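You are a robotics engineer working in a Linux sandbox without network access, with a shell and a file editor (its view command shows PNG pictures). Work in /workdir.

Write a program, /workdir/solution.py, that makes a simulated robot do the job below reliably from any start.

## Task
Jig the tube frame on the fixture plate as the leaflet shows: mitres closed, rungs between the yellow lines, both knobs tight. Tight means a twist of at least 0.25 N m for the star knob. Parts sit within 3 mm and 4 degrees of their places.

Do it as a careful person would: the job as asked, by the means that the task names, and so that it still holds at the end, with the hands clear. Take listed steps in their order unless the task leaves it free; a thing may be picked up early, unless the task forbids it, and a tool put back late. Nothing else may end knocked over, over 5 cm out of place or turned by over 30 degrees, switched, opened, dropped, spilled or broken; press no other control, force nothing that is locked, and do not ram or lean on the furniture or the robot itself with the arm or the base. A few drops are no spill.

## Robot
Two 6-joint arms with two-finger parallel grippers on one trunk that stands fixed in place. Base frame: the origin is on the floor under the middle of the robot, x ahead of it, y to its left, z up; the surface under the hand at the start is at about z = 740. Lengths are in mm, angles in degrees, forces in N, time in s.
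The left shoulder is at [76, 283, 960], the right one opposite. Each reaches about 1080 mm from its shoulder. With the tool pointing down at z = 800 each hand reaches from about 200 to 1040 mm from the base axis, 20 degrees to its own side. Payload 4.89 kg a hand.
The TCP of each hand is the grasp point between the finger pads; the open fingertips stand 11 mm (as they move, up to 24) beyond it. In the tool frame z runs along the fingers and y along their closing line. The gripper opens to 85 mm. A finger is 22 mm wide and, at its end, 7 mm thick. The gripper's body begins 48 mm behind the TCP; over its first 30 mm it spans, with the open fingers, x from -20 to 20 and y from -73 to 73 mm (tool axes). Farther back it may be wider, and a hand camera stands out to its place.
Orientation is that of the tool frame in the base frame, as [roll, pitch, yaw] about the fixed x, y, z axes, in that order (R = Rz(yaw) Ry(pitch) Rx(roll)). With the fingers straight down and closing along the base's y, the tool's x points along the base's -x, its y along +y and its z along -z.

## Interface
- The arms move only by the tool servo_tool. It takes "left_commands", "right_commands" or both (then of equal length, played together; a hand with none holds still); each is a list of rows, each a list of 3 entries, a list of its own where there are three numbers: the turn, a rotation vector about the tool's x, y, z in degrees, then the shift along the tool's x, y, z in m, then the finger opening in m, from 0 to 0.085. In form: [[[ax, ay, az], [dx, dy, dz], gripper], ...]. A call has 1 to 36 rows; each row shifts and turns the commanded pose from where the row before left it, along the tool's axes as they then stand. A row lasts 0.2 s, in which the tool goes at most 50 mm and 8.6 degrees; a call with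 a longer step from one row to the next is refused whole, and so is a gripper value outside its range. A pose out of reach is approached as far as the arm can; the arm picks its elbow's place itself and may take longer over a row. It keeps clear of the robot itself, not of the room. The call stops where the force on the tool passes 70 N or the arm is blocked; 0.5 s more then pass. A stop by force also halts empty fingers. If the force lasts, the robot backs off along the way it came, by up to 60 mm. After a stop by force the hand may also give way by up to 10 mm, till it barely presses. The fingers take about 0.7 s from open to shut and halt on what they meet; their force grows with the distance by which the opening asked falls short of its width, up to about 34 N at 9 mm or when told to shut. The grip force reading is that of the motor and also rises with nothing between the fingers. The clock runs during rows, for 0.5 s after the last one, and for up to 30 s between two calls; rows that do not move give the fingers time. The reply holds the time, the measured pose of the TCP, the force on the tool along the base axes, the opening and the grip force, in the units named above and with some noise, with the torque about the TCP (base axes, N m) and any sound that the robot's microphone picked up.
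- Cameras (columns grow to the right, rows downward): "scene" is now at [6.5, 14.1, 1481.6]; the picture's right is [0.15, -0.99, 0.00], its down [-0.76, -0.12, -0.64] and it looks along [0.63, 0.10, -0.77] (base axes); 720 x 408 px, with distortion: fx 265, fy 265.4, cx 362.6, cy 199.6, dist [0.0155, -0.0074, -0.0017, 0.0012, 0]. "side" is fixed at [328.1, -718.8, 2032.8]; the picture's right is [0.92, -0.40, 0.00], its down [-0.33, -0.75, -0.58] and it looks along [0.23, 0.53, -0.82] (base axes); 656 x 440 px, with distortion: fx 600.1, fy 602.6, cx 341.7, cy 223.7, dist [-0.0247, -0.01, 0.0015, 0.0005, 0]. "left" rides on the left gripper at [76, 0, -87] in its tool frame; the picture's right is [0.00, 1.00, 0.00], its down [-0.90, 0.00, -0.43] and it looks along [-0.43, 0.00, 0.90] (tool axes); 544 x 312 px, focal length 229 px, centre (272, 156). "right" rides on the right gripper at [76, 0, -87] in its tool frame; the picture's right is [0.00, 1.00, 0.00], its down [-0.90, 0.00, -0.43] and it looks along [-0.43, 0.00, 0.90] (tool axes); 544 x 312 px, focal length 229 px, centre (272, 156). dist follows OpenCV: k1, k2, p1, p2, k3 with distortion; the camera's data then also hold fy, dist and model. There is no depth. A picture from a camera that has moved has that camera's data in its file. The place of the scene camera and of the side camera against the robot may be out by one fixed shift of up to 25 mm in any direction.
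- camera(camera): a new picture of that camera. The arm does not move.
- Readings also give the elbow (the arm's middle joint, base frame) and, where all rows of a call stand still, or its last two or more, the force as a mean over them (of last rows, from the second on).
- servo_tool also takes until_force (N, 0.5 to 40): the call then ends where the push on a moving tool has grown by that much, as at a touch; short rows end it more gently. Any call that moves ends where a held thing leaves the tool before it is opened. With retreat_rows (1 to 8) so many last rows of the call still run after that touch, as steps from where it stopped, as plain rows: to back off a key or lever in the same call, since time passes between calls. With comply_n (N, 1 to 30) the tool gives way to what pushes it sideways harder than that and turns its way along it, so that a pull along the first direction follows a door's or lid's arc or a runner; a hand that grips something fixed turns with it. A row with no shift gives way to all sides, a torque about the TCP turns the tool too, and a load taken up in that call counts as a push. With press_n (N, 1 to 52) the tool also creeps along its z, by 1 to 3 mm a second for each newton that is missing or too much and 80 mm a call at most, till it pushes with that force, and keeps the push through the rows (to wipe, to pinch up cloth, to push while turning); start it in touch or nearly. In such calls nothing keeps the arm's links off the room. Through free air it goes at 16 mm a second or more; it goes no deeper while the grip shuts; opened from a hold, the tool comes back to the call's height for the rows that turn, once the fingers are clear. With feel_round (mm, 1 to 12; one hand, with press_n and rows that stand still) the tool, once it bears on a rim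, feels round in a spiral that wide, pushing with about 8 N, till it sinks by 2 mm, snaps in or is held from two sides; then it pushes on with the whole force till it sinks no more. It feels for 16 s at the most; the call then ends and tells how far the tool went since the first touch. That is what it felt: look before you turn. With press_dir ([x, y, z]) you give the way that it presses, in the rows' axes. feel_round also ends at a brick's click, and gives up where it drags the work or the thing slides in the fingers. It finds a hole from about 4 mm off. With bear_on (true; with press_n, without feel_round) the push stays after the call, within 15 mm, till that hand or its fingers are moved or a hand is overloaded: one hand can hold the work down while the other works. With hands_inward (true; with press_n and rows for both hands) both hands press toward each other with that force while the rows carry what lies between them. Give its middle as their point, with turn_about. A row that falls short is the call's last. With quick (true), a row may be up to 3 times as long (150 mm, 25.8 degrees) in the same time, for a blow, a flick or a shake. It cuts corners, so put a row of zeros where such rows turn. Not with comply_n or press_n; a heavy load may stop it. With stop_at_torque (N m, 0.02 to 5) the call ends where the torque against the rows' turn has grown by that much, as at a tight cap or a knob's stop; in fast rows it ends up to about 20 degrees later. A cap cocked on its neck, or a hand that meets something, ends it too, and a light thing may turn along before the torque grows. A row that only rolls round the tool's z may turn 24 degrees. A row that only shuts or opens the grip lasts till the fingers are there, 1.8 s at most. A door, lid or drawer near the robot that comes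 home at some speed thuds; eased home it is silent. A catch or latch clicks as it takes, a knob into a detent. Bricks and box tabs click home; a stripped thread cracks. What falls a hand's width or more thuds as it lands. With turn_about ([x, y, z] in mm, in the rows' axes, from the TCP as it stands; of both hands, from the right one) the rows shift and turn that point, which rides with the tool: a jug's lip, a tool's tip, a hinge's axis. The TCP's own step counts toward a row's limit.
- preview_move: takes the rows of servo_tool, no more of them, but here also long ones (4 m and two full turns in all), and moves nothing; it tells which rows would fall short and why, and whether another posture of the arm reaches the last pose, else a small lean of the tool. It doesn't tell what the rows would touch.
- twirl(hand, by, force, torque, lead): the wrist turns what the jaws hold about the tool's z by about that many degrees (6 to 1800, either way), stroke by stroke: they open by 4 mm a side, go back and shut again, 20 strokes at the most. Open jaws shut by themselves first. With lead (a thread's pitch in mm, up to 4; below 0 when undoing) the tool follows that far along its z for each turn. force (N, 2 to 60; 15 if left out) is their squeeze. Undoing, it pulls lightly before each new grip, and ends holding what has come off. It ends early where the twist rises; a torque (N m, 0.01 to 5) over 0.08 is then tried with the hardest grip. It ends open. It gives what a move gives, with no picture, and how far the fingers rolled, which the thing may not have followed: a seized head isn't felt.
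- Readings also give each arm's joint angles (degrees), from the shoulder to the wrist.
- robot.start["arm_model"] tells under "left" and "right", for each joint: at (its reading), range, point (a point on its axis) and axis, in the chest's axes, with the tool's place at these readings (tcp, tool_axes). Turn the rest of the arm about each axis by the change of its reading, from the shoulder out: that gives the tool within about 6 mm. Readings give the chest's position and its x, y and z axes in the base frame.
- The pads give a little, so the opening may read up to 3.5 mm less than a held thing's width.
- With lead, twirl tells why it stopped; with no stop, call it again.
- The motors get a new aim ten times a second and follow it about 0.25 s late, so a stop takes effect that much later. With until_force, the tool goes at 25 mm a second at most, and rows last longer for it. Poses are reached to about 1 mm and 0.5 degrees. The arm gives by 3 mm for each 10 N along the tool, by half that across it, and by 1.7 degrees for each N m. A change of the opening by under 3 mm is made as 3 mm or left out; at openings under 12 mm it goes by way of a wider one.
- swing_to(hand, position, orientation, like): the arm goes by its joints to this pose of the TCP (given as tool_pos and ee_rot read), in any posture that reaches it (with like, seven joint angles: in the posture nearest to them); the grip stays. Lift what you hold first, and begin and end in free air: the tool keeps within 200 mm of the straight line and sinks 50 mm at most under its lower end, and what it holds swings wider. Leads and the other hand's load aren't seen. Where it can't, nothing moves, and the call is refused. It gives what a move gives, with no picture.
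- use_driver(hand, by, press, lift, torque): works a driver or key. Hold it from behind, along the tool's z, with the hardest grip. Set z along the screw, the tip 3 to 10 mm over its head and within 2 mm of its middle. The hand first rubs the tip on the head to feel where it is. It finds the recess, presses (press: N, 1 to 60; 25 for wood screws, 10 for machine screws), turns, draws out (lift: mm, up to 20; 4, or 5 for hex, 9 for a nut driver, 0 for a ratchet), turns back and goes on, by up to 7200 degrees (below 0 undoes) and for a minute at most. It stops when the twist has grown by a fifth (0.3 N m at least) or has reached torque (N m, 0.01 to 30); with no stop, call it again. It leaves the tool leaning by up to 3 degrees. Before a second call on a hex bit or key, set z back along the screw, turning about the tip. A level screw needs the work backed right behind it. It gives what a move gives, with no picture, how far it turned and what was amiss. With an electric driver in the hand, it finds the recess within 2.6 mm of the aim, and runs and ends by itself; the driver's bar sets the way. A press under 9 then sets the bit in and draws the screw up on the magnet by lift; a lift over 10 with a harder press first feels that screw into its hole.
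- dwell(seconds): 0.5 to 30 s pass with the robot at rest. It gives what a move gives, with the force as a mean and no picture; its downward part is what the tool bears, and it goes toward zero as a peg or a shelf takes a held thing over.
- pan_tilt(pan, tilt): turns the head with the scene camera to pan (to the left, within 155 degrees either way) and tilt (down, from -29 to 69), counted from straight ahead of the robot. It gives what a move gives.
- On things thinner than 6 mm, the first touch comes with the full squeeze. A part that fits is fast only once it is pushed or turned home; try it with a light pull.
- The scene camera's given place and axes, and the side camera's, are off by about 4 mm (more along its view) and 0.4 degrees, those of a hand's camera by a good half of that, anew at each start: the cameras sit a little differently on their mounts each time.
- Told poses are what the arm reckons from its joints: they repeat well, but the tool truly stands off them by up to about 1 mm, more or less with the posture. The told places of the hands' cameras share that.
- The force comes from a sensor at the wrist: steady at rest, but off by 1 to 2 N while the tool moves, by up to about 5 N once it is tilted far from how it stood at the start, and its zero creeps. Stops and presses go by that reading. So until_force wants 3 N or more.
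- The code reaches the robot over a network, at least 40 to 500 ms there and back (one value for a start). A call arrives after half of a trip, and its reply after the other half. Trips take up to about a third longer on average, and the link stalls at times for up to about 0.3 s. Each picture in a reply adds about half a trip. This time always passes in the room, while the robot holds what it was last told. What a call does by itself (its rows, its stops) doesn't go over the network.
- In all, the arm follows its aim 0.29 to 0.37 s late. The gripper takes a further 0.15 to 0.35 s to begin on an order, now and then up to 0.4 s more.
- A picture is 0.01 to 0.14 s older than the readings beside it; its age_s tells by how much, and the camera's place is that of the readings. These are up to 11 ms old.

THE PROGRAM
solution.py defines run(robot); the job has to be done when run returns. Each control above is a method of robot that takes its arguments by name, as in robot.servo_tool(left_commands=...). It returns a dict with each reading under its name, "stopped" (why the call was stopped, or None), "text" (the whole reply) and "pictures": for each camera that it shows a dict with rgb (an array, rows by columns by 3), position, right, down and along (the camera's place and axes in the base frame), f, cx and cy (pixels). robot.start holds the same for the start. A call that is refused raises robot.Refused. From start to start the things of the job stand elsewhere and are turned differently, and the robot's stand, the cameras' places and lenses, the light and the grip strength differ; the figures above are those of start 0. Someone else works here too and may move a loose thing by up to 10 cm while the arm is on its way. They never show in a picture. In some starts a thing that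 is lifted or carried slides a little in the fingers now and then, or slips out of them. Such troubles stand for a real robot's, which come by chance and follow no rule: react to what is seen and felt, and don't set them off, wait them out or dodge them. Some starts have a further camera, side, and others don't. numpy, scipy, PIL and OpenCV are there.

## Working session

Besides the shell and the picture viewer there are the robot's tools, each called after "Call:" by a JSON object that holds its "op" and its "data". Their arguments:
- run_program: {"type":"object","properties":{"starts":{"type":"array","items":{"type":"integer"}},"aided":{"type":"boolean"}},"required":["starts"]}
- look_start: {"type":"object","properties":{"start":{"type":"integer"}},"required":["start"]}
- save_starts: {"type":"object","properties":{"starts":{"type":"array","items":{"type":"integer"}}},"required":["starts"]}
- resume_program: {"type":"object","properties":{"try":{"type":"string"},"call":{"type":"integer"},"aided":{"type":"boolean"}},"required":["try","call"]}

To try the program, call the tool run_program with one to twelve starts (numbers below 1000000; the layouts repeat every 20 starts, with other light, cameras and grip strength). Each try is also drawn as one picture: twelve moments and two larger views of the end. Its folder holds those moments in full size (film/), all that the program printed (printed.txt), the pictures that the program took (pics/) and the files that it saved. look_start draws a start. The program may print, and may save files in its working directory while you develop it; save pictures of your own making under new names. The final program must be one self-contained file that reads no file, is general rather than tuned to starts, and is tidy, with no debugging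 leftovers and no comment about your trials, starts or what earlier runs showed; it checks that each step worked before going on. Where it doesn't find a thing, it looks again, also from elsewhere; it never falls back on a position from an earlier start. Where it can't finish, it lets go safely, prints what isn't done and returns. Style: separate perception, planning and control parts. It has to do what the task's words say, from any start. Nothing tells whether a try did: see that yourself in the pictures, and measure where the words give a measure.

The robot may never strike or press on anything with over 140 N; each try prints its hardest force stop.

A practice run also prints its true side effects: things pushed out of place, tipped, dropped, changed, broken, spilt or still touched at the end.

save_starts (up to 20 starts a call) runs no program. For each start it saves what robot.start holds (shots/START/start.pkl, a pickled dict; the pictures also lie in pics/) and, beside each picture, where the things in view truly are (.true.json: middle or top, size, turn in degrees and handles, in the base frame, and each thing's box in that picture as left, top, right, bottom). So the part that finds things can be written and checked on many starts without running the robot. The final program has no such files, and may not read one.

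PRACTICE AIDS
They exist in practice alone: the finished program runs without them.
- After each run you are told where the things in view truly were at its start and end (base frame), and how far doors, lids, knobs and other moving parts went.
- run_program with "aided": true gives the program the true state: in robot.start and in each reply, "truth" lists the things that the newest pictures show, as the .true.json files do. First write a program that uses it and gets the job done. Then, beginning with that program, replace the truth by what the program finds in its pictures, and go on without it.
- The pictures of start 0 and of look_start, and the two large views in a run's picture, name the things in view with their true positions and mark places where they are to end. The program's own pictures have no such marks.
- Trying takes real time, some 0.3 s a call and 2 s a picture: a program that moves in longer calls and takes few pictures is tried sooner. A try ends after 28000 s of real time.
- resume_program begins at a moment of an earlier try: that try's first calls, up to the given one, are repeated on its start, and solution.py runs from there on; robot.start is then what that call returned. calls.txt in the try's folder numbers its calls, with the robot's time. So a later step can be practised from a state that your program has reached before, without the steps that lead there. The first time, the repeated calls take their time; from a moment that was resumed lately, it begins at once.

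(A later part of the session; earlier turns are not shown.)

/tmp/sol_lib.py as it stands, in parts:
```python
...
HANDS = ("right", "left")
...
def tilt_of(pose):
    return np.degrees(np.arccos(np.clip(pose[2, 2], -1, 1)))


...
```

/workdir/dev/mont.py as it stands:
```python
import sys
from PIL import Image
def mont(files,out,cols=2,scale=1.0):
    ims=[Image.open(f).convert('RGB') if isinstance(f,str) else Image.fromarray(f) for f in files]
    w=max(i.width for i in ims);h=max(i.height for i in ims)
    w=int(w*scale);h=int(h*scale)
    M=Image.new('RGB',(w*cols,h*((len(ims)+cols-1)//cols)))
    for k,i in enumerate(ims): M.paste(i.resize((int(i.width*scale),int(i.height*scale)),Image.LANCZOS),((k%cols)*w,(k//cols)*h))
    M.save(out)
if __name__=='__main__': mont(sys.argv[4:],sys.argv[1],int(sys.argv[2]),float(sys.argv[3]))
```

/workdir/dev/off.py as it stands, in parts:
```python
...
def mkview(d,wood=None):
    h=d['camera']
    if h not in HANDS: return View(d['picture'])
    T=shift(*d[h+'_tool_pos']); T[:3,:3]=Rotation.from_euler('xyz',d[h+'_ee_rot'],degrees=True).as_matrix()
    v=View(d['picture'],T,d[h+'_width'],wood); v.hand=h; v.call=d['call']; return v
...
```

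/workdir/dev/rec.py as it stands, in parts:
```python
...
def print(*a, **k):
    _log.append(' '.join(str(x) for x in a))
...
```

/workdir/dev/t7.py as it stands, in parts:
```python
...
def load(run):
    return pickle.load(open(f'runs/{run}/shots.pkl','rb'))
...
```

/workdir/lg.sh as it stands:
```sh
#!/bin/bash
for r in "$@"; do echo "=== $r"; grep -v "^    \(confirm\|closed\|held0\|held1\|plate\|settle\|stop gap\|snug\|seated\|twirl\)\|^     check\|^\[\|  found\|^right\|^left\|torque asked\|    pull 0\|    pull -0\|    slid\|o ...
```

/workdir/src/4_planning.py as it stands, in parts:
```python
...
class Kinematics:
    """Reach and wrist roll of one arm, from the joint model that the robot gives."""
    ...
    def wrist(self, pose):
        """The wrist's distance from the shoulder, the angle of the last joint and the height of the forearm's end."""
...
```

```bash
cd /workdir && ./lg.sh 021_start18 021_start19 021_start0 | grep -v "       true\|twirl" | cut -c1-160; ./lg.sh 021_start1 | grep -v "       true" | head -44 | cut -c1-160
```

```text
=== 021_start18
   [50] servo_tool stopped: stopped in row 12 (right hand): the held thing left the tool; the commanded pose is now the measured one
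Looking again, as the corner stop has left the fingers.
  DROP corner stop [ 522. -181.  799.]
   [101] servo_tool stopped: stopped in row 7 (right hand): the held thing left the tool; the commanded pose is now the measured one
Looking again, as the corner stop has left the fingers.
  DROP long tube [741. 146. 840.]
    short [ 2.17 -1.73 -4.26  0.19 -0.    0.1 ]
  fallen long tube [726.3 130.8 790.6] tilt 6.3 s0.97 w0.98 n983
    short [ 0.33  1.63 -4.79  0.4  -0.4   0.1 ]
  DROP rung [715. -30. 820.]
  fallen rung [701.6 -36.7 787.9] tilt 18.8 s0.97 w1.00 n464
  DROP rung [710. -51. 833.]
  fallen rung [691.3 -63.9 787.6] tilt 13.5 s0.99 w1.00 n482
  DROP clamp bar [ 749. -122.  837.]
  fallen clamp bar [ 744.5 -122.9  792.6] tilt 0.6 s0.95 w1.00 n544
  DROP clamp bar [795.  89. 828.]
  fallen clamp bar [791.6  80.3 778.5] tilt 27.5 s1.00 w1.00 n675
  DROP star knob [ 763. -110.  831.]
  fallen star knob [706.3  75.4 777.8] tilt 32.8 s0.76 w1.00 n43
  fallen star knob [711.3  75.5 777.5] tilt 43.1 s0.82 w1.00 n68
Stopped, as no star knob can be found and gripped.
Not done: left star knob
rss 363 cpu 117
=== 021_start19
  DROP corner stop [ 676. -250.  803.]
  fallen corner stop [ 658.3 -251.8  767.5] tilt 25.9 s0.90 w1.00 n677
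  DROP corner stop [ 653. -225.  812.]
  fallen corner stop [ 655.9 -208.6  777.3] tilt 0.3 s0.99 w1.00 n629
Looking again, as the grip missed.
  fallen corner stop [ 701.1 -166.6  777.2] tilt 0.3 s0.99 w1.00 n648
  DROP short tube [ 745. -188.  846.]
  fallen short tube [ 755.7 -192.5  786.9] tilt 19.9 s0.98 w1.00 n580
  DROP short tube [688.  99. 825.]
  fallen short tube [702.3  93.4 786.5] tilt 21.0 s0.94 w0.93 n579
    short [-3.55  3.04  2.03 -0.2   0.   -0.41]
  DROP clamp bar [ 794. -141.  827.]
  fallen clamp bar [ 792.6 -140.8  792.6] tilt 0.3 s0.99 w1.00 n534
  DROP clamp bar [725.  50. 843.]
  fallen clamp bar [723.9  49.7 792.8] tilt 0.1 s0.90 w1.00 n672
  DROP star knob [ 771. -206.  827.]
  fallen star knob [ 769.6 -223.6  797.4] tilt 43.3 s0.95 w1.00 n207
The frame is jigged and both knobs are tight.
rss 357 cpu 63
=== 021_start0
  DROP corner stop [ 530. -124.  794.]
  fallen star knob [ 783.1 -169.2  752.4] tilt 2.2 s0.96 w1.00 n218
  DROP corner stop [ 785. -291.  807.]
  fallen star knob [ 799.7 -250.1  752.9] tilt 1.9 s0.87 w1.00 n181
  DROP long tube [749.  86. 837.]
  fallen long tube [744.2  84.4 785.2] tilt 5.6 s0.97 w1.00 n1000
  DROP long tube [745.  85. 845.]
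  fallen long tube [746.2  83.8 785. ] tilt 6.5 s0.89 w1.00 n1002
  DROP rung [760. 221. 827.]
  DROP rung [814. 204. 829.]
    short [ 0.37  4.29 -2.94 -0.5  -0.4  -0.14]
The frame is jigged and both knobs are tight.
rss 355 cpu 50
=== 021_start1
  DROP corner stop [ 723. -290.  813.]
  fallen corner stop [ 667.1 -253.5  776.8] tilt 90.3 s0.83 w1.00 n388
  DROP corner stop [563. -45. 788.]
  DROP long tube [848. 122. 836.]
  fallen long tube [842.6 111.5 786.3] tilt 4.7 s0.96 w1.00 n1000
  DROP long tube [820. 222. 830.]
  fallen long tube [762.9 225.9 773.5] tilt 90.9 s0.76 w1.00 n937
Looking again, as the long tube isn't where it was.
  fallen long tube [763.1 226.  773.8] tilt 88.2 s0.77 w1.00 n987
Looking again, as the long tube isn't where it was.
  fallen long tube [753.3 249.3 773.6] tilt 91.9 s0.77 w1.00 n848
Looking again, as the long tube isn't where it was.
  fallen long tube [753.4 249.1 773.6] tilt 91.9 s0.76 w1.00 n871
  fallen long tube [545.9 -63.6 756.7] tilt 46.9 s0.94 w1.00 n833
    short [ 2.3   4.13 -2.32  0.1   0.1   0.15]
  DROP short tube [802. -57. 847.]
  fallen short tube [ 774.7 -141.4  774.3] tilt 89.3 s0.81 w1.00 n579
  fallen short tube [570.6  -7.1 751.9] tilt 92.1 s1.00 w1.00 n624
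  DROP short tube [769. 389. 779.]
  DROP clamp bar [728.   7. 842.]
  fallen clamp bar [742.7  -1.6 793. ] tilt 0.5 s0.94 w1.00 n490
  DROP clamp bar [754. -18. 842.]
  fallen clamp bar [794.3  24.7 789.4] tilt 17.7 s0.99 w1.00 n635
  DROP rung [797. 102. 844.]
  fallen rung [774.   99.2 774. ] tilt 0.3 s1.00 w1.00 n464
  DROP rung [797.  99. 839.]
  fallen rung [799.3 115.2 789.2] tilt 14.1 s0.99 w1.00 n461
Looking again, as the rung doesn't go in.
   [638] right hand out of reach, approached as far as the arm can: row 17 (row 17: joint 3 at its end (1 is at the shoulder); short by 11.0 mm and 0.0 degrees)
    short [-6.61  7.1  -0.73  0.2   0.3  -0.05]
   [639] right hand out of reach, approached as far as the arm can: row 1 (row 1: joint 3 at its end (1 is at the shoulder); short by 9.0 mm and 0.0 degrees)
    short [-6.71  7.3  -0.62  0.2   0.3  -0.05]
   [640] right hand out of reach, approached as far as the arm can: row 1 (row 1: joint 3 at its end (1 is at the shoulder); short by 9.0 mm and 0.0 degrees)
Looking again, as the arm has fallen short.
   [660] right hand out of reach, approached as far as the arm can: row 25 (row 25: joint 3 at its end (1 is at the shoulder); short by 12.0 mm and 0.0 degrees)
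    short [-11.25   4.6    0.31  -0.1    0.     0.45]
   [661] right hand out of reach, approached as far as the arm can: row 1 (row 1: joint 3 at its end (1 is at the shoulder); short by 11.0 mm and 0.0 degrees)
    short [-10.14   4.31   0.34  -0.1    0.2    0.45]
   [662] right hand out of reach, approached as far as the arm can: row 1 (row 1: joint 3 at its end (1 is at the shoulder); short by 10.0 mm and 0.0 degrees)
Looking again, as the arm has fallen short.
Looking again, as the rung needs a new grip.
   [738] right hand out of reach, approached as far as the arm can: row 17 (row 17: joint 3 at its end (1 is at the shoulder); short by 9.0 mm and 0.0 degrees)
    short [-10.62   4.05  -5.09  -0.1    0.     0.15]
```

```bash
cd /workdir && grep -v "settle\|     check\|  found\|    plate" runs/021_start1/log.txt | awk '/DROP clamp bar \[754/{f=1} f' | cut -c1-170 | head -90
```

```text
  DROP clamp bar [754. -18. 842.]
Looking again, as the clamp bar has been dropped on purpose.
  TROUBLE 509 ('clamp bar', array([754., -18., 842.]))
  fallen clamp bar [794.3  24.7 789.4] tilt 17.7 s0.99 w1.00 n635
       true red clamp bar [795.0, 25.0, 789.0] -44.0 18
       true red clamp bar [933.0, -79.0, 746.0] -96.0 0
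[518] left rung: left direct cost 1.0 [775. 104. 774.]
    confirm [0.11 0.25 0.11] s0.75 w1.00 n115
    closed w25.2 [ 0.5 -0.1 -0.2] [0.02 0.12 0.  ] [ 0.32 -0.33  0.15  0.1   0.3   0.38]
    held0 [-0.08  0.24 -0.87  0.02 -0.57 -0.32] s0.97 w1.00 n90
  DROP rung [797. 102. 844.]
Looking again, as the rung has been dropped on purpose.
  TROUBLE 526 ('rung', array([797., 102., 844.]))
  fallen rung [774.   99.2 774. ] tilt 0.3 s1.00 w1.00 n464
       true square-cut rung [774.0, 100.0, 774.0] 136.0 90
       true square-cut rung [774.0, 1.0, 774.0] 0.0 0
[535] left rung: left stage cost 10.6 [774.  99. 774.]
    confirm [-0.22 -0.27  0.  ] s0.96 w1.00 n116
    closed w26.4 [ 0.4 -1.   0.3] [ 0.11  0.07 -0.02] [ 0.31  0.67  0.34  0.16  0.23 -0.14]
    held0 [ 0.52 -0.27  1.62 -0.14  0.11 -0.54] s0.68 w0.67 n93
[545] left rung: left direct cost 0.0 [560.   0. 752.]
    confirm [ 1.17  0.49 -0.02] s0.98 w1.00 n116
    closed w25.2 [ 1.2 -0.2  0.2] [0.04 0.17 0.  ] [ 0.08  1.05  0.09 -0.1   0.1   0.28]
    held0 [ 0.17 -0.05  0.12 -0.02 -0.49 -0.22] s0.85 w1.00 n90
    held1 [ 0.11  0.31 -0.14  0.05 -0.44 -0.34] s0.91 w1.00 n90 w25.2 [ 0.9 -0.6 -0.8] [ 0.07  0.15 -0.04]
    stop gap 11.8 [ 0.24  0.38 11.82  0.04  0.05  0.29] [ 0.6 -0.4 -1.1] [ 0.04  0.12 -0.03]
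  DROP rung [797.  99. 839.]
Looking again, as the rung has been dropped on purpose.
  TROUBLE 561 ('rung', array([797.,  99., 839.]))
  fallen rung [799.3 115.2 789.2] tilt 14.1 s0.99 w1.00 n461
       true square-cut rung [800.0, 116.0, 790.0] 153.0 83
       true square-cut rung [774.0, 1.0, 774.0] 0.0 0
[570] left rung: left direct cost 2.0 [799. 115. 789.]
    confirm [-0.23  0.05 -0.15] s0.90 w1.00 n116
    closed w24.8 [ 0.4 -0.4 -1.5] [ 0.01  0.06 -0.03] [ 0.25  0.7   0.27  0.01 -0.06  0.13]
    held0 [-0.2   0.14  0.17  0.01 -1.11 -0.  ] s0.75 w1.00 n91
    held1 [-0.1   0.09 -0.77 -0.01 -0.74 -0.09] s0.91 w1.00 n90 w24.8 [ 1.1 -0.2 -1.2] [0.01 0.17 0.  ]
    stop gap 12.3 [ 1.39 -0.31 12.3   0.03 -0.15  0.03] [ 0.8 -0.1 -0.4] [ 0.04  0.15 -0.04]
    held1 [-0.17 -0.04 -0.79 -0.04 -0.44 -0.07] s0.90 w1.00 n90 w24.8 [ 1.3 -0.6 -0.9] [ 0.07  0.21 -0.02]
    stop gap 12.5 [ 0.41  0.23 12.47  0.36 -0.16  0.02] [1.3 0.2 0.7] [ 0.02  0.2  -0.03]
    held1 [-0.32  0.65 -0.62  0.   -0.34 -0.03] s0.90 w1.00 n90 w24.8 [ 0.1 -0.3 -1. ] [0.03 0.05 0.01]
    stop gap 12.2 [-0.48  0.29 12.17 -0.19  0.04 -0.02] [0.5 0.  0.2] [ 0.04  0.11 -0.02]
    held1 [-0.45  0.44 -0.76 -0.02  0.14 -0.05] s0.91 w1.00 n91 w24.8 [ 0.8 -0.5 -0.7] [ 0.07  0.14 -0.01]
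    stop gap 12.0 [ 0.48  0.64 12.   -0.26 -0.07 -0.01] [1.1 0.3 0. ] [ 0.01  0.19 -0.03]
    held1 [-0.8   0.47 -0.66 -0.02  0.56 -0.02] s0.93 w1.00 n91 w24.8 [ 0.2 -0.7 -0.5] [ 0.1   0.07 -0.02]
    stop gap 11.2 [ 0.15 -0.57 11.29 -0.37  0.36 -0.13] [ 0.8 -0.3 -0.9] [ 0.04  0.12 -0.01]
    held1 [-1.22  0.19 -0.62 -0.01  2.22 -0.05] s0.94 w1.00 n91 w24.8 [ 1.   0.1 -0.8] [-0.04  0.2  -0.03]
    stop gap 11.5 [ 0.3  -0.32 11.67  0.03  0.51 -0.21] [ 1.2 -0.1 -1.3] [ 0.02  0.21 -0.03]
Looking again, as the rung doesn't go in.
  TROUBLE 617 ('rung', array([774.,  99., 786.]))
       true square-cut rung [561.0, 2.0, 752.0] 180.0 90
[631] left rung: right direct cost 2.0 [561.   1. 752.]
    confirm [ 0.15 -0.45 -0.15] s0.91 w1.00 n116
    closed w25.2 [-0.4  0.2 -0.6] [ 0.   -0.04  0.04] [-0.4   0.28 -0.84  0.1  -0.    0.01]
    held0 [ 0.47 -0.58  1.29 -0.02 -0.37 -0.16] s0.90 w1.00 n89
   [638] right hand out of reach, approached as far as the arm can: row 17 (row 17: joint 3 at its end (1 is at the shoulder); short by 11.0 mm and 0.0 degrees)
    short [-6.61  7.1  -0.73  0.2   0.3  -0.05]
   [639] right hand out of reach, approached as far as the arm can: row 1 (row 1: joint 3 at its end (1 is at the shoulder); short by 9.0 mm and 0.0 degrees)
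    short [-6.71  7.3  -0.62  0.2   0.3  -0.05]
   [640] right hand out of reach, approached as far as the arm can: row 1 (row 1: joint 3 at its end (1 is at the shoulder); short by 9.0 mm and 0.0 degrees)
Looking again, as the arm has fallen short.
  TROUBLE 640 ('rung', array([803.,  94., 823.]))
       true square-cut rung [560.0, 0.0, 752.0] -180.0 90
[653] left rung: right direct cost 2.5 [560.  -0. 752.]
    confirm [ 0.21 -0.88 -0.12] s0.97 w1.00 n116
    closed w24.8 [-1.1 -0.1 -0.3] [ 0.   -0.15  0.04] [ 0.16  0.38  0.27  0.2   0.2  -0.17]
    held0 [ 0.04  0.46 -0.29  0.05 -0.29  0.13] s0.93 w1.00 n90
   [660] right hand out of reach, approached as far as the arm can: row 25 (row 25: joint 3 at its end (1 is at the shoulder); short by 12.0 mm and 0.0 degrees)
    short [-11.25   4.6    0.31  -0.1    0.     0.45]
   [661] right hand out of reach, approached as far as the arm can: row 1 (row 1: joint 3 at its end (1 is at the shoulder); short by 11.0 mm and 0.0 degrees)
    short [-10.14   4.31   0.34  -0.1    0.2    0.45]
   [662] right hand out of reach, approached as far as the arm can: row 1 (row 1: joint 3 at its end (1 is at the shoulder); short by 10.0 mm and 0.0 degrees)
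Looking again, as the arm has fallen short.
  TROUBLE 662 ('rung', array([800.,  96., 824.]))
       true square-cut rung [560.0, 0.0, 752.0] -180.0 90
[676] left rung: left direct cost 2.5 [559.   0. 752.]
    confirm [ 0.58 -0.24  0.12] s0.94 w1.00 n116
    closed w25.2 [ 0.7 -0.1  0.4] [ 0.04  0.14 -0.01] [ 0.38 -0.63  0.57  0.   -0.1  -0.23]
    held0 [-0.33  0.27 -0.93  0.01 -0.29  0.28] s0.90 w1.00 n91
    held1 [ 0.12  0.34 -0.8   0.03 -0.27  0.29] s0.91 w1.00 n90 w25.2 [ 0.5 -0.2 -0.9] [ 0.03  0.09 -0.02]
    stop gap 11.3 [ 0.81  0.01 11.38  0.31 -0.11  0.19] [ 0.4  0.  -0.4] [ 0.    0.07 -0.03]
    held1 [-0.3   0.15 -0.35  0.02  0.69  0.14] s0.92 w1.00 n90 w24.8 [ 1.1  0.  -0.1] [ 0.01  0.19 -0.03]
    stop gap 11.1 [ 0.07  0.87 11.1   0.2  -0.08 -0.19] [ 0.7 -0.5 -0.3] [ 0.07  0.13 -0.02]
    held1 [-1.2   0.11 -0.64  0.01  2.52 -0.01] s0.93 w1.00 n91 w24.8 [ 1.  -0.1 -0.4] [ 0.02  0.18 -0.04]
    stop gap 11.1 [-0.18 -0.57 11.21  0.59 -0.21 -0.07] [ 1.7  0.  -0.4] [ 0.04  0.19 -0.02]
    held1 [-1.24  0.28 -0.97  0.06  3.5  -0.03] s0.93 w1.00 n91 w24.8 [ 1.5 -0.8 -0.1] [ 0.1   0.25 -0.04]
    stop gap 11.2 [-0.39  0.41 11.26 -0.26 -0.28 -0.12] [ 1.1 -0.5 -0.5] [ 0.07  0.21 -0.03]
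    held1 [-1.47  0.42 -1.74  0.05  5.91 -0.  ] s0.94 w1.00 n91 w24.8 [ 0.7  0.  -0.7] [-0.03  0.12 -0.01]
Looking again, as the rung needs a new grip.
  TROUBLE 717 ('rung', array([808., 100., 826.]))
```

```bash
cd /workdir && python3 - <<'E'
import sys; sys.path.insert(0,'dev')
from off import *
D=pickle.load(open('runs/021_start1/shots.pkl','rb'))
m=D['start']['arm_model']['right']; print({k:np.round(v,2).tolist() for k,v in m.items() if k in('range','at')})
K={h:Kinematics(D['start'],h) for h in HANDS}; print(K['right'].span,K['right'].link,K['right'].offset,K['right'].tool)
last={}
for d in D['shots']:
    h=d['camera']
    if h not in HANDS or d['call']>680: continue
    j=np.array(d[h+'_joint angles']); v=mkview(d); sig=(j[3]>0,j[5]>0)
    if last.get(h)!=sig or (h=='right' and 240<d['call']<330) or (h=='right' and d['call']>620): print(d['call'],h,j,v.tool[:3,3].round(),round(180-tilt_of(v.tool)),np.round(K[h].wrist(v.tool)))
    last[h]=sig
E
grep -n "^\[" runs/021_start1/log.txt | sed -n 8,22p
```

```text
{'at': [-1.39, 5.56, 0.0, 94.03, 99.55, 90.01, -1.43], 'range': [[-170.0, 170.0], [-95.0, 112.0], [0.0, 0.0], [2.0, 164.0], [-66.0, 273.0], [-170.0, 170.0], [-175.0, 175.0]]}
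816.9929387871634 100.01085999999998 134.03442130361108 242.02049
5 right [21.1 56.8  0.  28.1 77.7 87.3 21.1] [768.   9. 975.] 8 [792.  21. 487.]
26 left [14.4 48.7  0.  43.3 84.2 88.1 14.4] [778.  89. 974.] 8 [760. -14. 488.]
264 right [20.7 60.4  0.  20.9 74.  87.1 21.1] [780.   9. 977.] 8 [803.  21. 489.]
266 right [ 21.4  47.8   0.   58.  106.1  90.2 -58.2] [750.  -6. 897.] 0 [715. -58. 399.]
268 right [12.3 63.5  0.  16.4 80.  90.2 12.7] [ 878. -105.  977.] 0 [809.  13. 479.]
270 right [  8.1  47.1   0.   46.8  92.1 102.1 -81.3] [ 836. -226.  984.] 12 [750. -81. 483.]
272 right [ -6.   37.7   0.   63.8 102.9 102.1 -95.7] [ 814. -416.  984.] 12 [694. -96. 478.]
274 right [ 0.5 24.6  0.  81.2 94.  90.   0.8] [ 662. -281.  983.] 12 [621.   1. 500.]
276 right [-3.5 61.6  0.  17.  73.7 90.4 -3.3] [ 904. -340.  990.] 5 [808.  -3. 500.]
278 right [25.1 29.5  0.  76.9 95.6 85.2 24.9] [573. -10. 963.] 12 [640.  25. 478.]
280 right [-12.8  11.7   0.  101.7 101.9  92.8 -12.2] [ 570. -410.  964.] 12 [516. -12. 480.]
282 right [-17.2  35.9   0.   66.7  99.1  86.6  43.1] [ 788. -491.  971.] 5 [683.  43. 478.]
284 right [ 7.8 59.   0.  28.7 95.8 91.2  8.1] [ 924. -172.  969.] 8 [792.   8. 455.]
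310 right [29.5 50.3  0.  59.5 73.1 89.7 90.1] [542.   9. 844.] 37 [709.  90. 358.]
314 right [29.6 52.2  0.  67.2 82.6 89.6 90.1] [525.  -0. 774.] 37 [681.  90. 288.]
633 right [ 27.4  33.6   0.   91.5 125.1  90.1  27.4] [581.   0. 847.] 0 [571.  27. 349.]
637 right [ 27.5  39.8   0.   93.8 133.6  90.1  27.9] [580.   1. 774.] 0 [559.  28. 276.]
647 right [ 26.   31.    0.   79.7 103.4  86.6  25.8] [583.   0. 933.] 8 [628.  26. 446.]
649 right [ 33.6  20.5   0.  106.7 137.   96.6  33. ] [502.   0. 901.] 12 [489.  33. 381.]
651 right [ 24.7  23.3   0.   99.9 126.4  86.2 -50.2] [551. -29. 900.] 5 [526. -50. 396.]
653 right [ 30.1  29.5   0.   90.3 119.7  90.4  99.9] [555.  20. 893.] 0 [577. 100. 395.]
655 right [  29.2   30.     0.    97.1  126.8   90.2 -151. ] [540.   0. 849.] 0 [ 542. -151.  351.]
659 right [  28.9   36.8    0.   100.1  137.2   89.9 -151.3] [541.  -1. 773.] 0 [ 525. -151.  274.]
669 right [ 26.   31.1   0.   79.5 103.2  86.5  25.8] [583.   0. 933.] 8 [628.  26. 446.]
671 right [ 33.6  20.6   0.  106.7 137.2  96.7  33.1] [502.   1. 900.] 12 [488.  33. 380.]
673 right [ 24.7  23.5   0.   99.6 125.9  86.3 -50.3] [551. -30. 900.] 5 [528. -50. 396.]
675 right [ 29.9  29.4   0.   90.6 120.   90.1  99.9] [555.  19. 892.] 0 [575. 100. 394.]
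81:[155] far long tube: left direct cost 2.4 [797. 305. 752.]
98:[173] far long tube: right direct cost 2.4 [843. 112. 786.]
110:[192] near long tube: left direct cost 2.1 [865. 355. 752.]
129:[209] near long tube: left stage cost 11.1 [763. 226. 774.]
145:[220] near long tube: left stage cost 10.9 [763. 226. 774.]
161:[231] near long tube: left stage cost 10.9 [753. 249. 774.]
176:[242] near long tube: left stage cost 11.2 [753. 249. 774.]
207:[308] near long tube: right stage cost 13.3 [546. -64. 757.]
211:[319] near long tube: left direct cost 0.2 [560.   0. 752.]
223:[337] right short tube: left direct cost 0.9 [730. 412. 752.]
244:[355] right short tube: right stage cost 12.6 [ 775. -141.  774.]
256:[374] right short tube: right stage cost 10.9 [571.  -7. 752.]
266:[393] right short tube: right direct cost 0.0 [566. -94. 752.]
277:[411] left short tube: left direct cost 1.8 [742. 518. 752.]
292:[428] left short tube: left direct cost 2.1 [768. 385. 752.]
```

```bash
cd /workdir && wc -l src/*.py && cat build.sh lg.sh && cat src/1_geometry.py src/2_bench.py
```

```text
  289 src/1_geometry.py
  129 src/2_bench.py
  534 src/3_perception.py
  368 src/4_planning.py
  159 src/5_control.py
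  331 src/6_job.py
 1810 total
#!/bin/bash
# ./build.sh dev [extra] | ./build.sh final
cd /workdir
if [ "$1" = final ]; then cat src/[1-9]*.py | grep -v '# DBG$' > solution.py; else cat src/[1-9]*.py $2 dev/rec.py > solution.py; fi
python3 -m py_compile solution.py && wc -l solution.py
#!/bin/bash
for r in "$@"; do echo "=== $r"; grep -v "^    \(confirm\|closed\|held0\|held1\|plate\|settle\|stop gap\|snug\|seated\|twirl\)\|^     check\|^\[\|  found\|^right\|^left\|torque asked\|    pull 0\|    pull -0\|    slid\|on purpose\|TROUBLE" runs/$r/log.txt; done
"""Jig the tube frame on the fixture plate, in the order of the leaflet.

Corner stops, long tubes, short tubes, rungs, clamp bars, star knobs. Every part
is located with a hand camera before it is gripped, measured in the fingers
against the plate's holes before it is lowered, and inspected after release.
Poses are 4 x 4 matrices in the base frame; lengths are mm, angles degrees.
"""
from collections import Counter, namedtuple
from functools import cached_property, lru_cache
from itertools import islice, product

import cv2
import numpy as np
from scipy.ndimage import map_coordinates
from scipy.optimize import least_squares
from scipy.spatial import ConvexHull
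from scipy.spatial.transform import Rotation

# =============================================================================
# Geometry: poses, solids and the shapes of the things
# =============================================================================

X, Y, Z = np.eye(3)
TABLE_Z = 740.0
HANDS = ("right", "left")
SIDE = {"left": 1, "right": -1}


def unit(vector):
    return vector / np.linalg.norm(vector)


def shift(x=0.0, y=0.0, z=0.0):
    pose = np.eye(4)
    pose[:3, 3] = x, y, z
    return pose


def turn(axis, degrees):
    pose = np.eye(4)
    pose[:3, :3] = cv2.Rodrigues(np.radians(degrees) * np.asarray(axis, float))[0]
    return pose


def flat_pose(x, y, z, yaw):
    return shift(x, y, z) @ turn(Z, yaw)


def twist_pose(twist):
    """The pose with shift twist[:3] and rotation vector twist[3:]."""
    return shift(*twist[:3]) @ turn(twist[3:], 1.0)


def pose_twist(pose):
    return np.r_[pose[:3, 3], Rotation.from_matrix(pose[:3, :3]).as_rotvec(degrees=True)]


def inverse(pose):
    result = np.eye(4)
    result[:3, :3] = pose[:3, :3].T
    result[:3, 3] = -pose[:3, 3] @ pose[:3, :3]
    return result


def apply(pose, points):
    return np.asarray(points, float) @ pose[:3, :3].T + pose[:3, 3]


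def yaw_of(pose):
    return np.degrees(np.arctan2(pose[1, 0], pose[0, 0]))


def tilt_of(pose):
    return np.degrees(np.arccos(np.clip(pose[2, 2], -1, 1)))


def raised(pose, height):
    return shift(z=height) @ pose


def heading(yaw):
    return turn(Z, yaw)[:3, 0]


def rectangle(half_x, half_y):
    return np.array([(-half_x, -half_y), (half_x, -half_y), (half_x, half_y), (-half_x, half_y)], float)


def circle(x, y, radius, count):
    angle = np.arange(count) * 2 * np.pi / count
    return np.c_[x + radius * np.cos(angle), y + radius * np.sin(angle)]


def prism(outline, low, high):
    return np.array([(x, y, z) for x, y in outline for z in (low, high)], float)


class Solids:
    """A union of convex solids, each given by its planes (normal, offset)."""

    def __init__(self, blocks=()):
        self.blocks = list(blocks)

    @classmethod
    def around(cls, *corner_sets):
        return cls(np.unique(ConvexHull(corners).equations.round(6), axis=0) for corners in corner_sets)

    def __add__(self, other):
        return Solids(self.blocks + other.blocks)

    def moved(self, pose):
        back = inverse(pose)
        return Solids(block @ back for block in self.blocks)

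    def grown(self, margin):
        return Solids(block - (0, 0, 0, margin) for block in self.blocks)

    def distance(self, points):
        """A lower bound of each point's distance; negative inside."""
        least = np.full(len(points), np.inf)
        for block in self.blocks:
            least = np.minimum(least, (block[:, :3] @ points.T + block[:, 3:]).max(axis=0))
        return least

    def hide(self, eye, points):
        """Which points lie behind or in a solid, as seen from the eye."""
        hidden = np.zeros(len(points), bool)
        for block in self.blocks:
            near, far = block[:, :3] @ eye[:, None] + block[:, 3:], block[:, :3] @ points.T + block[:, 3:]
            maybe = ~((near > 0) & (far > 0)).any(axis=0)
            if maybe.any():
                far = far[:, maybe]
                crossing = near / np.where(near == far, 1e-9, near - far)
                enter = np.where(near > 0, crossing, 0.0).max(axis=0)
                leave = np.where((near <= 0) & (far > 0), crossing, 1.0).min(axis=0)
                hidden[maybe] |= enter < leave
        return hidden


def surface_points(corners, spacing):
    """Points spread over the surface of the corners' convex hull."""
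    points = []
    for triangle in corners[ConvexHull(corners).simplices]:
        count = int(np.linalg.norm(triangle - np.roll(triangle, 1, 0), axis=1).max() / spacing) + 1
        weights = [(i, j, count - i - j) for i in range(count + 1) for j in range(count + 1 - i)]
        points.append(np.array(weights) @ triangle / count)
    points = np.vstack(points)
    keep = np.unique(np.round(points / spacing), axis=0, return_index=True)[1]
    return np.vstack([corners, points[keep]])


class Shape:
    """An upright prism with its top face at z = 0 and round pegs below, and the edges that a camera can see of it.

    Each edge sample has a point, a tangent and the normals of the two faces that
    meet there. Marks (holes, pin heads, painted lines) are edges within a face.
    """

    def __init__(self, name, tone, outline, depth, convex=None, foot=(), pegs=(), rings=(), lines=(),
                 spacing=2.5, turns=1, rounded=False):
        self.name, self.tone, self.depth, self.turns = name, tone, depth, turns
        self.outline = np.array(outline, float)
        self.body = [prism(piece, -depth, 0) for piece in convex or [outline]]
        self.pieces = self.body + list(foot) + [prism(circle(x, y, radius, 8), -depth - length, -depth)
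                                                for x, y, radius, length in pegs]
        self.solids = Solids.around(*self.pieces)
        self.corners = np.vstack(self.pieces)
        self.height = -self.corners[:, 2].min()
        self.middle = (self.corners.min(axis=0) + self.corners.max(axis=0)) / 2
        self.radius = np.linalg.norm(self.corners - self.middle, axis=1).max()
        samples = self._body_edges(spacing, rounded) + self._peg_edges(pegs) + self._marks(rings, lines, spacing)
        self.points, self.tangents, self.face_a, self.face_b, self.edge_ids = map(np.array, zip(*samples))
        self.is_mark, self.is_peg = self.edge_ids < 0, self.points[:, 2] < -depth - 1

    @cached_property
    def skin(self):
        return np.vstack([surface_points(piece, 6.0) for piece in self.pieces])

    @staticmethod
    def _along(start, end, spacing):
        length = np.linalg.norm(end - start)
        inset = min(2.0 / length, 0.5)
        count = max(1, int(round((length - 4) / min(spacing, length / 8))) + 1) if inset < 0.5 else 1
        return [(start + t * (end - start), (end - start) / length) for t in np.linspace(inset, 1 - inset, count)]

    def _body_edges(self, spacing, rounded):
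        top = np.c_[self.outline, np.zeros(len(self.outline))]
        sides = [unit(np.cross(end - start, Z)) for start, end in zip(top, np.roll(top, -1, 0))]
        low, samples = -self.depth * Z, []
        for i, (start, end) in enumerate(zip(top, np.roll(top, -1, 0))):
            edges = [(start, end, Z, sides[i]), (start + low, end + low, -Z, sides[i])]
            if not rounded:
                edges.append((start, start + low, sides[i - 1], sides[i]))
            for k, (a, b, face_a, face_b) in enumerate(edges):
                number = 3 * (6 * i // len(top)) + k
                samples += [(p, t, face_a, face_b, number) for p, t in self._along(a, b, spacing)]
        return samples

    def _peg_edges(self, pegs):
        return [(np.array([x + radius * px, y + radius * py, -self.depth - length]), np.array([-py, px, 0]),
                 -Z, np.array([px, py, 0]), 100 + number)
                for number, (x, y, radius, length) in enumerate(pegs) for px, py in circle(0, 0, 1, 16)]

    def _marks(self, rings, lines, spacing):
        samples = []
        for x, y, z, radius in rings:
            face = -Z if z < 0 else Z
            for px, py in circle(0, 0, 1, 20):
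                point = np.array([x + radius * px, y + radius * py, z])
                samples.append((point, np.array([-py, px, 0]), face, face, -1))
        for start, end in lines:
            samples += [(p, t, Z, Z, -2) for p, t in self._along(np.array(start), np.array(end), spacing)]
        return samples


def rolled(shape, degrees):
    """The turn of a shape about its long axis."""
    return shift(*shape.middle) @ turn(X, degrees) @ shift(*-shape.middle)


def mitred_tube(name, length):
    half = length / 2
    return Shape(name, "steel", [(25 - half, -12.5), (half - 25, -12.5), (half, 12.5), (-half, 12.5)], 25)


STOP_PINS = ((0, 0), (50, 0), (0, 50))
STUDS = ((0, -100), (0, 100))
STUD_HEIGHT = 47.0
RUNG_Y = 50.0
STAR = circle(0, 0, 1, 36) * (18.4 + 1.13 * np.cos(np.arange(36) * np.pi / 3))[:, None]

STOP = Shape("corner stop", "blue", [(-12, -12), (62, -12), (62, 12), (12, 12), (12, 62), (-12, 62)], 20,
             convex=[rectangle(37, 12) + (25, 0), rectangle(12, 37) + (0, 25)],
             pegs=[(x, y, 7.5, 11) for x, y in STOP_PINS], rings=[(x, y, 0, 5) for x, y in STOP_PINS], rounded=True)
LONG = mitred_tube("long tube", 324.5)
SHORT = mitred_tube("short tube", 174.4)
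RUNG = Shape("rung", "steel", rectangle(62.25, 12.5), 25, turns=2)
BAR = Shape("clamp bar", "red", rectangle(85, 13), 12, rings=[(0, 0, 0, 5.5), (0, 0, -12, 5.5)], turns=2)
KNOB = Shape("star knob", "black", STAR, 16, convex=[STAR[::6]], pegs=[(0, 0, 10, 10)],
             rings=[(0, 0, 0, 5.1), (0, 0, -26, 5.1)], turns=6, rounded=True)
PLATE = Shape("fixture plate", "plate", rectangle(125, 200), 12, spacing=6.0, turns=2,
              foot=[prism(rectangle(115, 190), -22, -12)],
              rings=[(x, y, 0, 8) for x in range(-100, 101, 50) for y in range(-175, 176, 50)],
              lines=[((-60, side * RUNG_Y + offset, 0), (60, side * RUNG_Y + offset, 0))
                     for side in (-1, 1) for offset in (-16.5, -13.1, 13.1, 16.5)])
STUD_SOLIDS = Solids.around(*[prism(circle(x, y, 5.4, 8), 0, STUD_HEIGHT) for x, y in STUDS])
LEAFLET_SOLID = Solids.around(np.array([(x, y, z) for x, z in ((0, 0), (130, 267), (193, 0)) for y in (-211, 211)]))
PART_SHAPES = (STOP, LONG, SHORT, RUNG, BAR, KNOB)

HAND_DOWN = np.diag([-1.0, 1.0, -1.0, 1.0])
CAMERA_IN_TOOL = np.array([76.0, 0.0, -87.0])


def tip_reach(opening):
    """How far the fingertips stand beyond the TCP at this opening."""
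    return np.sqrt(57.0 ** 2 - (opening / 2 - 4.9) ** 2) - 32.4


def finger_pieces(opening):
    pad, tip = opening / 2, tip_reach(opening)
    profiles = (
        (11.0, [(pad, tip), (pad + 7.5, tip), (pad + 10, tip - 12), (pad + 10, tip - 38), (pad, tip - 38)]),
        (14.0, [(pad + 2, tip - 35), (pad + 21, tip - 34), (pad + 31, tip - 42), (68, -72), (66, -90), (14, -90)]),
        (20.0, [(pad + 1, tip - 40), (pad + 15, tip - 40), (21, -85), (6, -85)]))
    return [np.array([(x, side * y, z) for y, z in profile for x in (-half, half)])
            for side in (-1, 1) for half, profile in profiles]


@lru_cache(maxsize=None)
def finger_solids(opening):
    return Solids.around(*finger_pieces(opening))


@lru_cache(maxsize=None)
def hand_skin(opening):
    """Points on the fingers, the gripper's body, the camera and the wrist, in the tool frame."""
    body = [prism(circle(0, 0, 44, 10), -290, -62), prism(rectangle(82, 25) + (19, 0), -125, -68)]
    return np.vstack([surface_points(piece, 5.0) for piece in finger_pieces(opening)]
                     + [surface_points(piece, 14.0) for piece in body])


def hand_pose(point, yaw, pitch=0.0, roll=0.0):
    """A tool pose with the camera looking toward yaw; pitch swings the fingers that way."""
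    return shift(*point) @ turn(Z, yaw) @ turn(Y, -pitch) @ turn(X, roll) @ HAND_DOWN


def camera_pose(point, yaw, pitch=0.0):
    """The tool pose that puts the hand's camera at this point."""
    return hand_pose(point, yaw, pitch) @ shift(*-CAMERA_IN_TOOL)


# =============================================================================
# The bench: the places that the leaflet shows and what is known of the table
# =============================================================================

Place = namedtuple("Place", "name shape pose")

# In the leaflet's order, with poses in the plate's frame.
PLACES = [
    Place("near right corner stop", STOP, flat_pose(-100, -175, 20, 0)),
    Place("far right corner stop", STOP, flat_pose(100, -175, 20, 90)),
    Place("near left corner stop", STOP, flat_pose(-100, 175, 20, 270)),
    Place("far left corner stop", STOP, flat_pose(100, 175, 20, 180)),
    Place("far long tube", LONG, flat_pose(75, 0, 25, -90)),
    Place("near long tube", LONG, flat_pose(-75, 0, 25, 90)),
    Place("right short tube", SHORT, flat_pose(0, -150, 25, 180)),
    Place("left short tube", SHORT, flat_pose(0, 150, 25, 0)),
    Place("right rung", RUNG, flat_pose(0, -RUNG_Y, 25, 0)),
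    Place("left rung", RUNG, flat_pose(0, RUNG_Y, 25, 0)),
    Place("right clamp bar", BAR, flat_pose(*STUDS[0], 37, 0)),
    Place("left clamp bar", BAR, flat_pose(*STUDS[1], 37, 0)),
    Place("right star knob", KNOB, flat_pose(*STUDS[0], 63, 0)),
    Place("left star knob", KNOB, flat_pose(*STUDS[1], 63, 0))]

PLACE_MM, PLACE_DEGREES = 2.5, 3.0


class Part:
    """A part as it was last seen, and the place that it is seated in, if any."""

    def __init__(self, shape, pose):
        self.shape, self.pose = shape, pose
        self.place, self.tight = None, False

    @property
    def middle(self):
        return apply(self.pose, self.shape.middle)

    @property
    def solids(self):
        return self.shape.solids.moved(self.pose)

    @property
    def on_table(self):
        return tilt_of(self.pose) < 2 and abs(self.pose[2, 3] - self.shape.height - TABLE_Z) < 3


class Bench:
    """The plate, the leaflet and the parts."""

    def __init__(self):
        self.plate, self.leaflet, self.fixed = None, Solids(), Solids()
        self.parts, self.gone = [], []

    def furnish(self, plate, leaflet):
        self.plate, self.leaflet = plate, Solids() if leaflet is None else LEAFLET_SOLID.moved(leaflet)
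        self.fixed = (PLATE.solids + STUD_SOLIDS).moved(plate) + self.leaflet

    def solids_of_parts(self, without=None):
        return sum((part.solids for part in self.parts if part is not without), Solids())

    def solids(self, without=None):
        return self.fixed + self.solids_of_parts(without)

    def clearance(self, points, without=None):
        """The least distance of the points from the things on the table."""
        low, high = points.min(axis=0), points.max(axis=0)
        least = self.fixed.distance(points).min()
        for part in self.parts:
            middle, reach = part.middle, part.shape.radius + 30
            if part is not without and (middle > low - reach).all() and (middle < high + reach).all():
                near = points[np.abs(points[:, 2] - middle[2]) < reach]
                least = min(least, part.solids.distance(near).min(initial=np.inf))
        return least

    def is_inside(self, point):
        """Whether the point lies well within the part of the table that the things stand on."""
        return (np.abs(point - self.plate[:3, 3])[:2] < (300, 480)).all() and point[0] > self.plate[0, 3] - 230

    def lose(self, part):
        """Take a part off the bench; where it was last seen stays a hint for the search."""
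        if part in self.parts:
            self.parts.remove(part)
            self.gone = self.gone[-3:] + [part]

    def loose(self, shape):
        return [part for part in self.parts if part.shape is shape and part.place is None]

    def missing(self, shape):
        return sum(place.shape is shape for place in PLACES) - sum(part.shape is shape for part in self.parts)

    def open_places(self):
        return [place for place in PLACES if not any(part.place is place for part in self.parts)]

    def targets(self, place):
        """The poses that fill the place; a symmetric part has several."""
        return [self.plate @ place.pose @ turn(Z, 360 * k / place.shape.turns) for k in range(place.shape.turns)]

    def misfit(self, pose, place):
        """How far a part with this pose is from the place, as mm and degrees."""
        middle = place.shape.middle
        errors = [inverse(target) @ pose for target in self.targets(place)]
        angle = min(np.linalg.norm(pose_twist(error)[3:]) for error in errors)
        return np.linalg.norm(apply(errors[0], middle) - middle), tilt_of(pose) if place.shape is KNOB else angle

    def fills(self, pose, place, leeway=1.0):
        distance, angle = self.misfit(pose, place)
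        return distance < leeway * PLACE_MM and angle < leeway * PLACE_DEGREES

    def note_seated(self):
        """Give the open places to the parts that lie in them; a knob has to have been tightened."""
        for place in self.open_places():
            for part in self.loose(place.shape):
                if self.fills(part.pose, place) and (part.tight or part.shape is not KNOB):
                    part.place = place

    def is_clamped(self, part):
        """Whether a bar lies across the seated part, or a tight knob holds it."""
        if part.place is None:
            return False
        if part.shape in (BAR, KNOB):
            return any(other.tight and np.linalg.norm(other.middle - part.middle) < 40 for other in self.parts)
        return any(other.shape is BAR and other.place for other in self.parts)

    def on_stud(self, part, place):
        """Whether the part is a knob that has started on this place's stud."""
        offset = (part.pose - self.targets(place)[0])[:3, 3]
        return part.shape is KNOB and np.hypot(*offset[:2]) < 3 and offset[2] < 14 and tilt_of(part.pose) < 6
```

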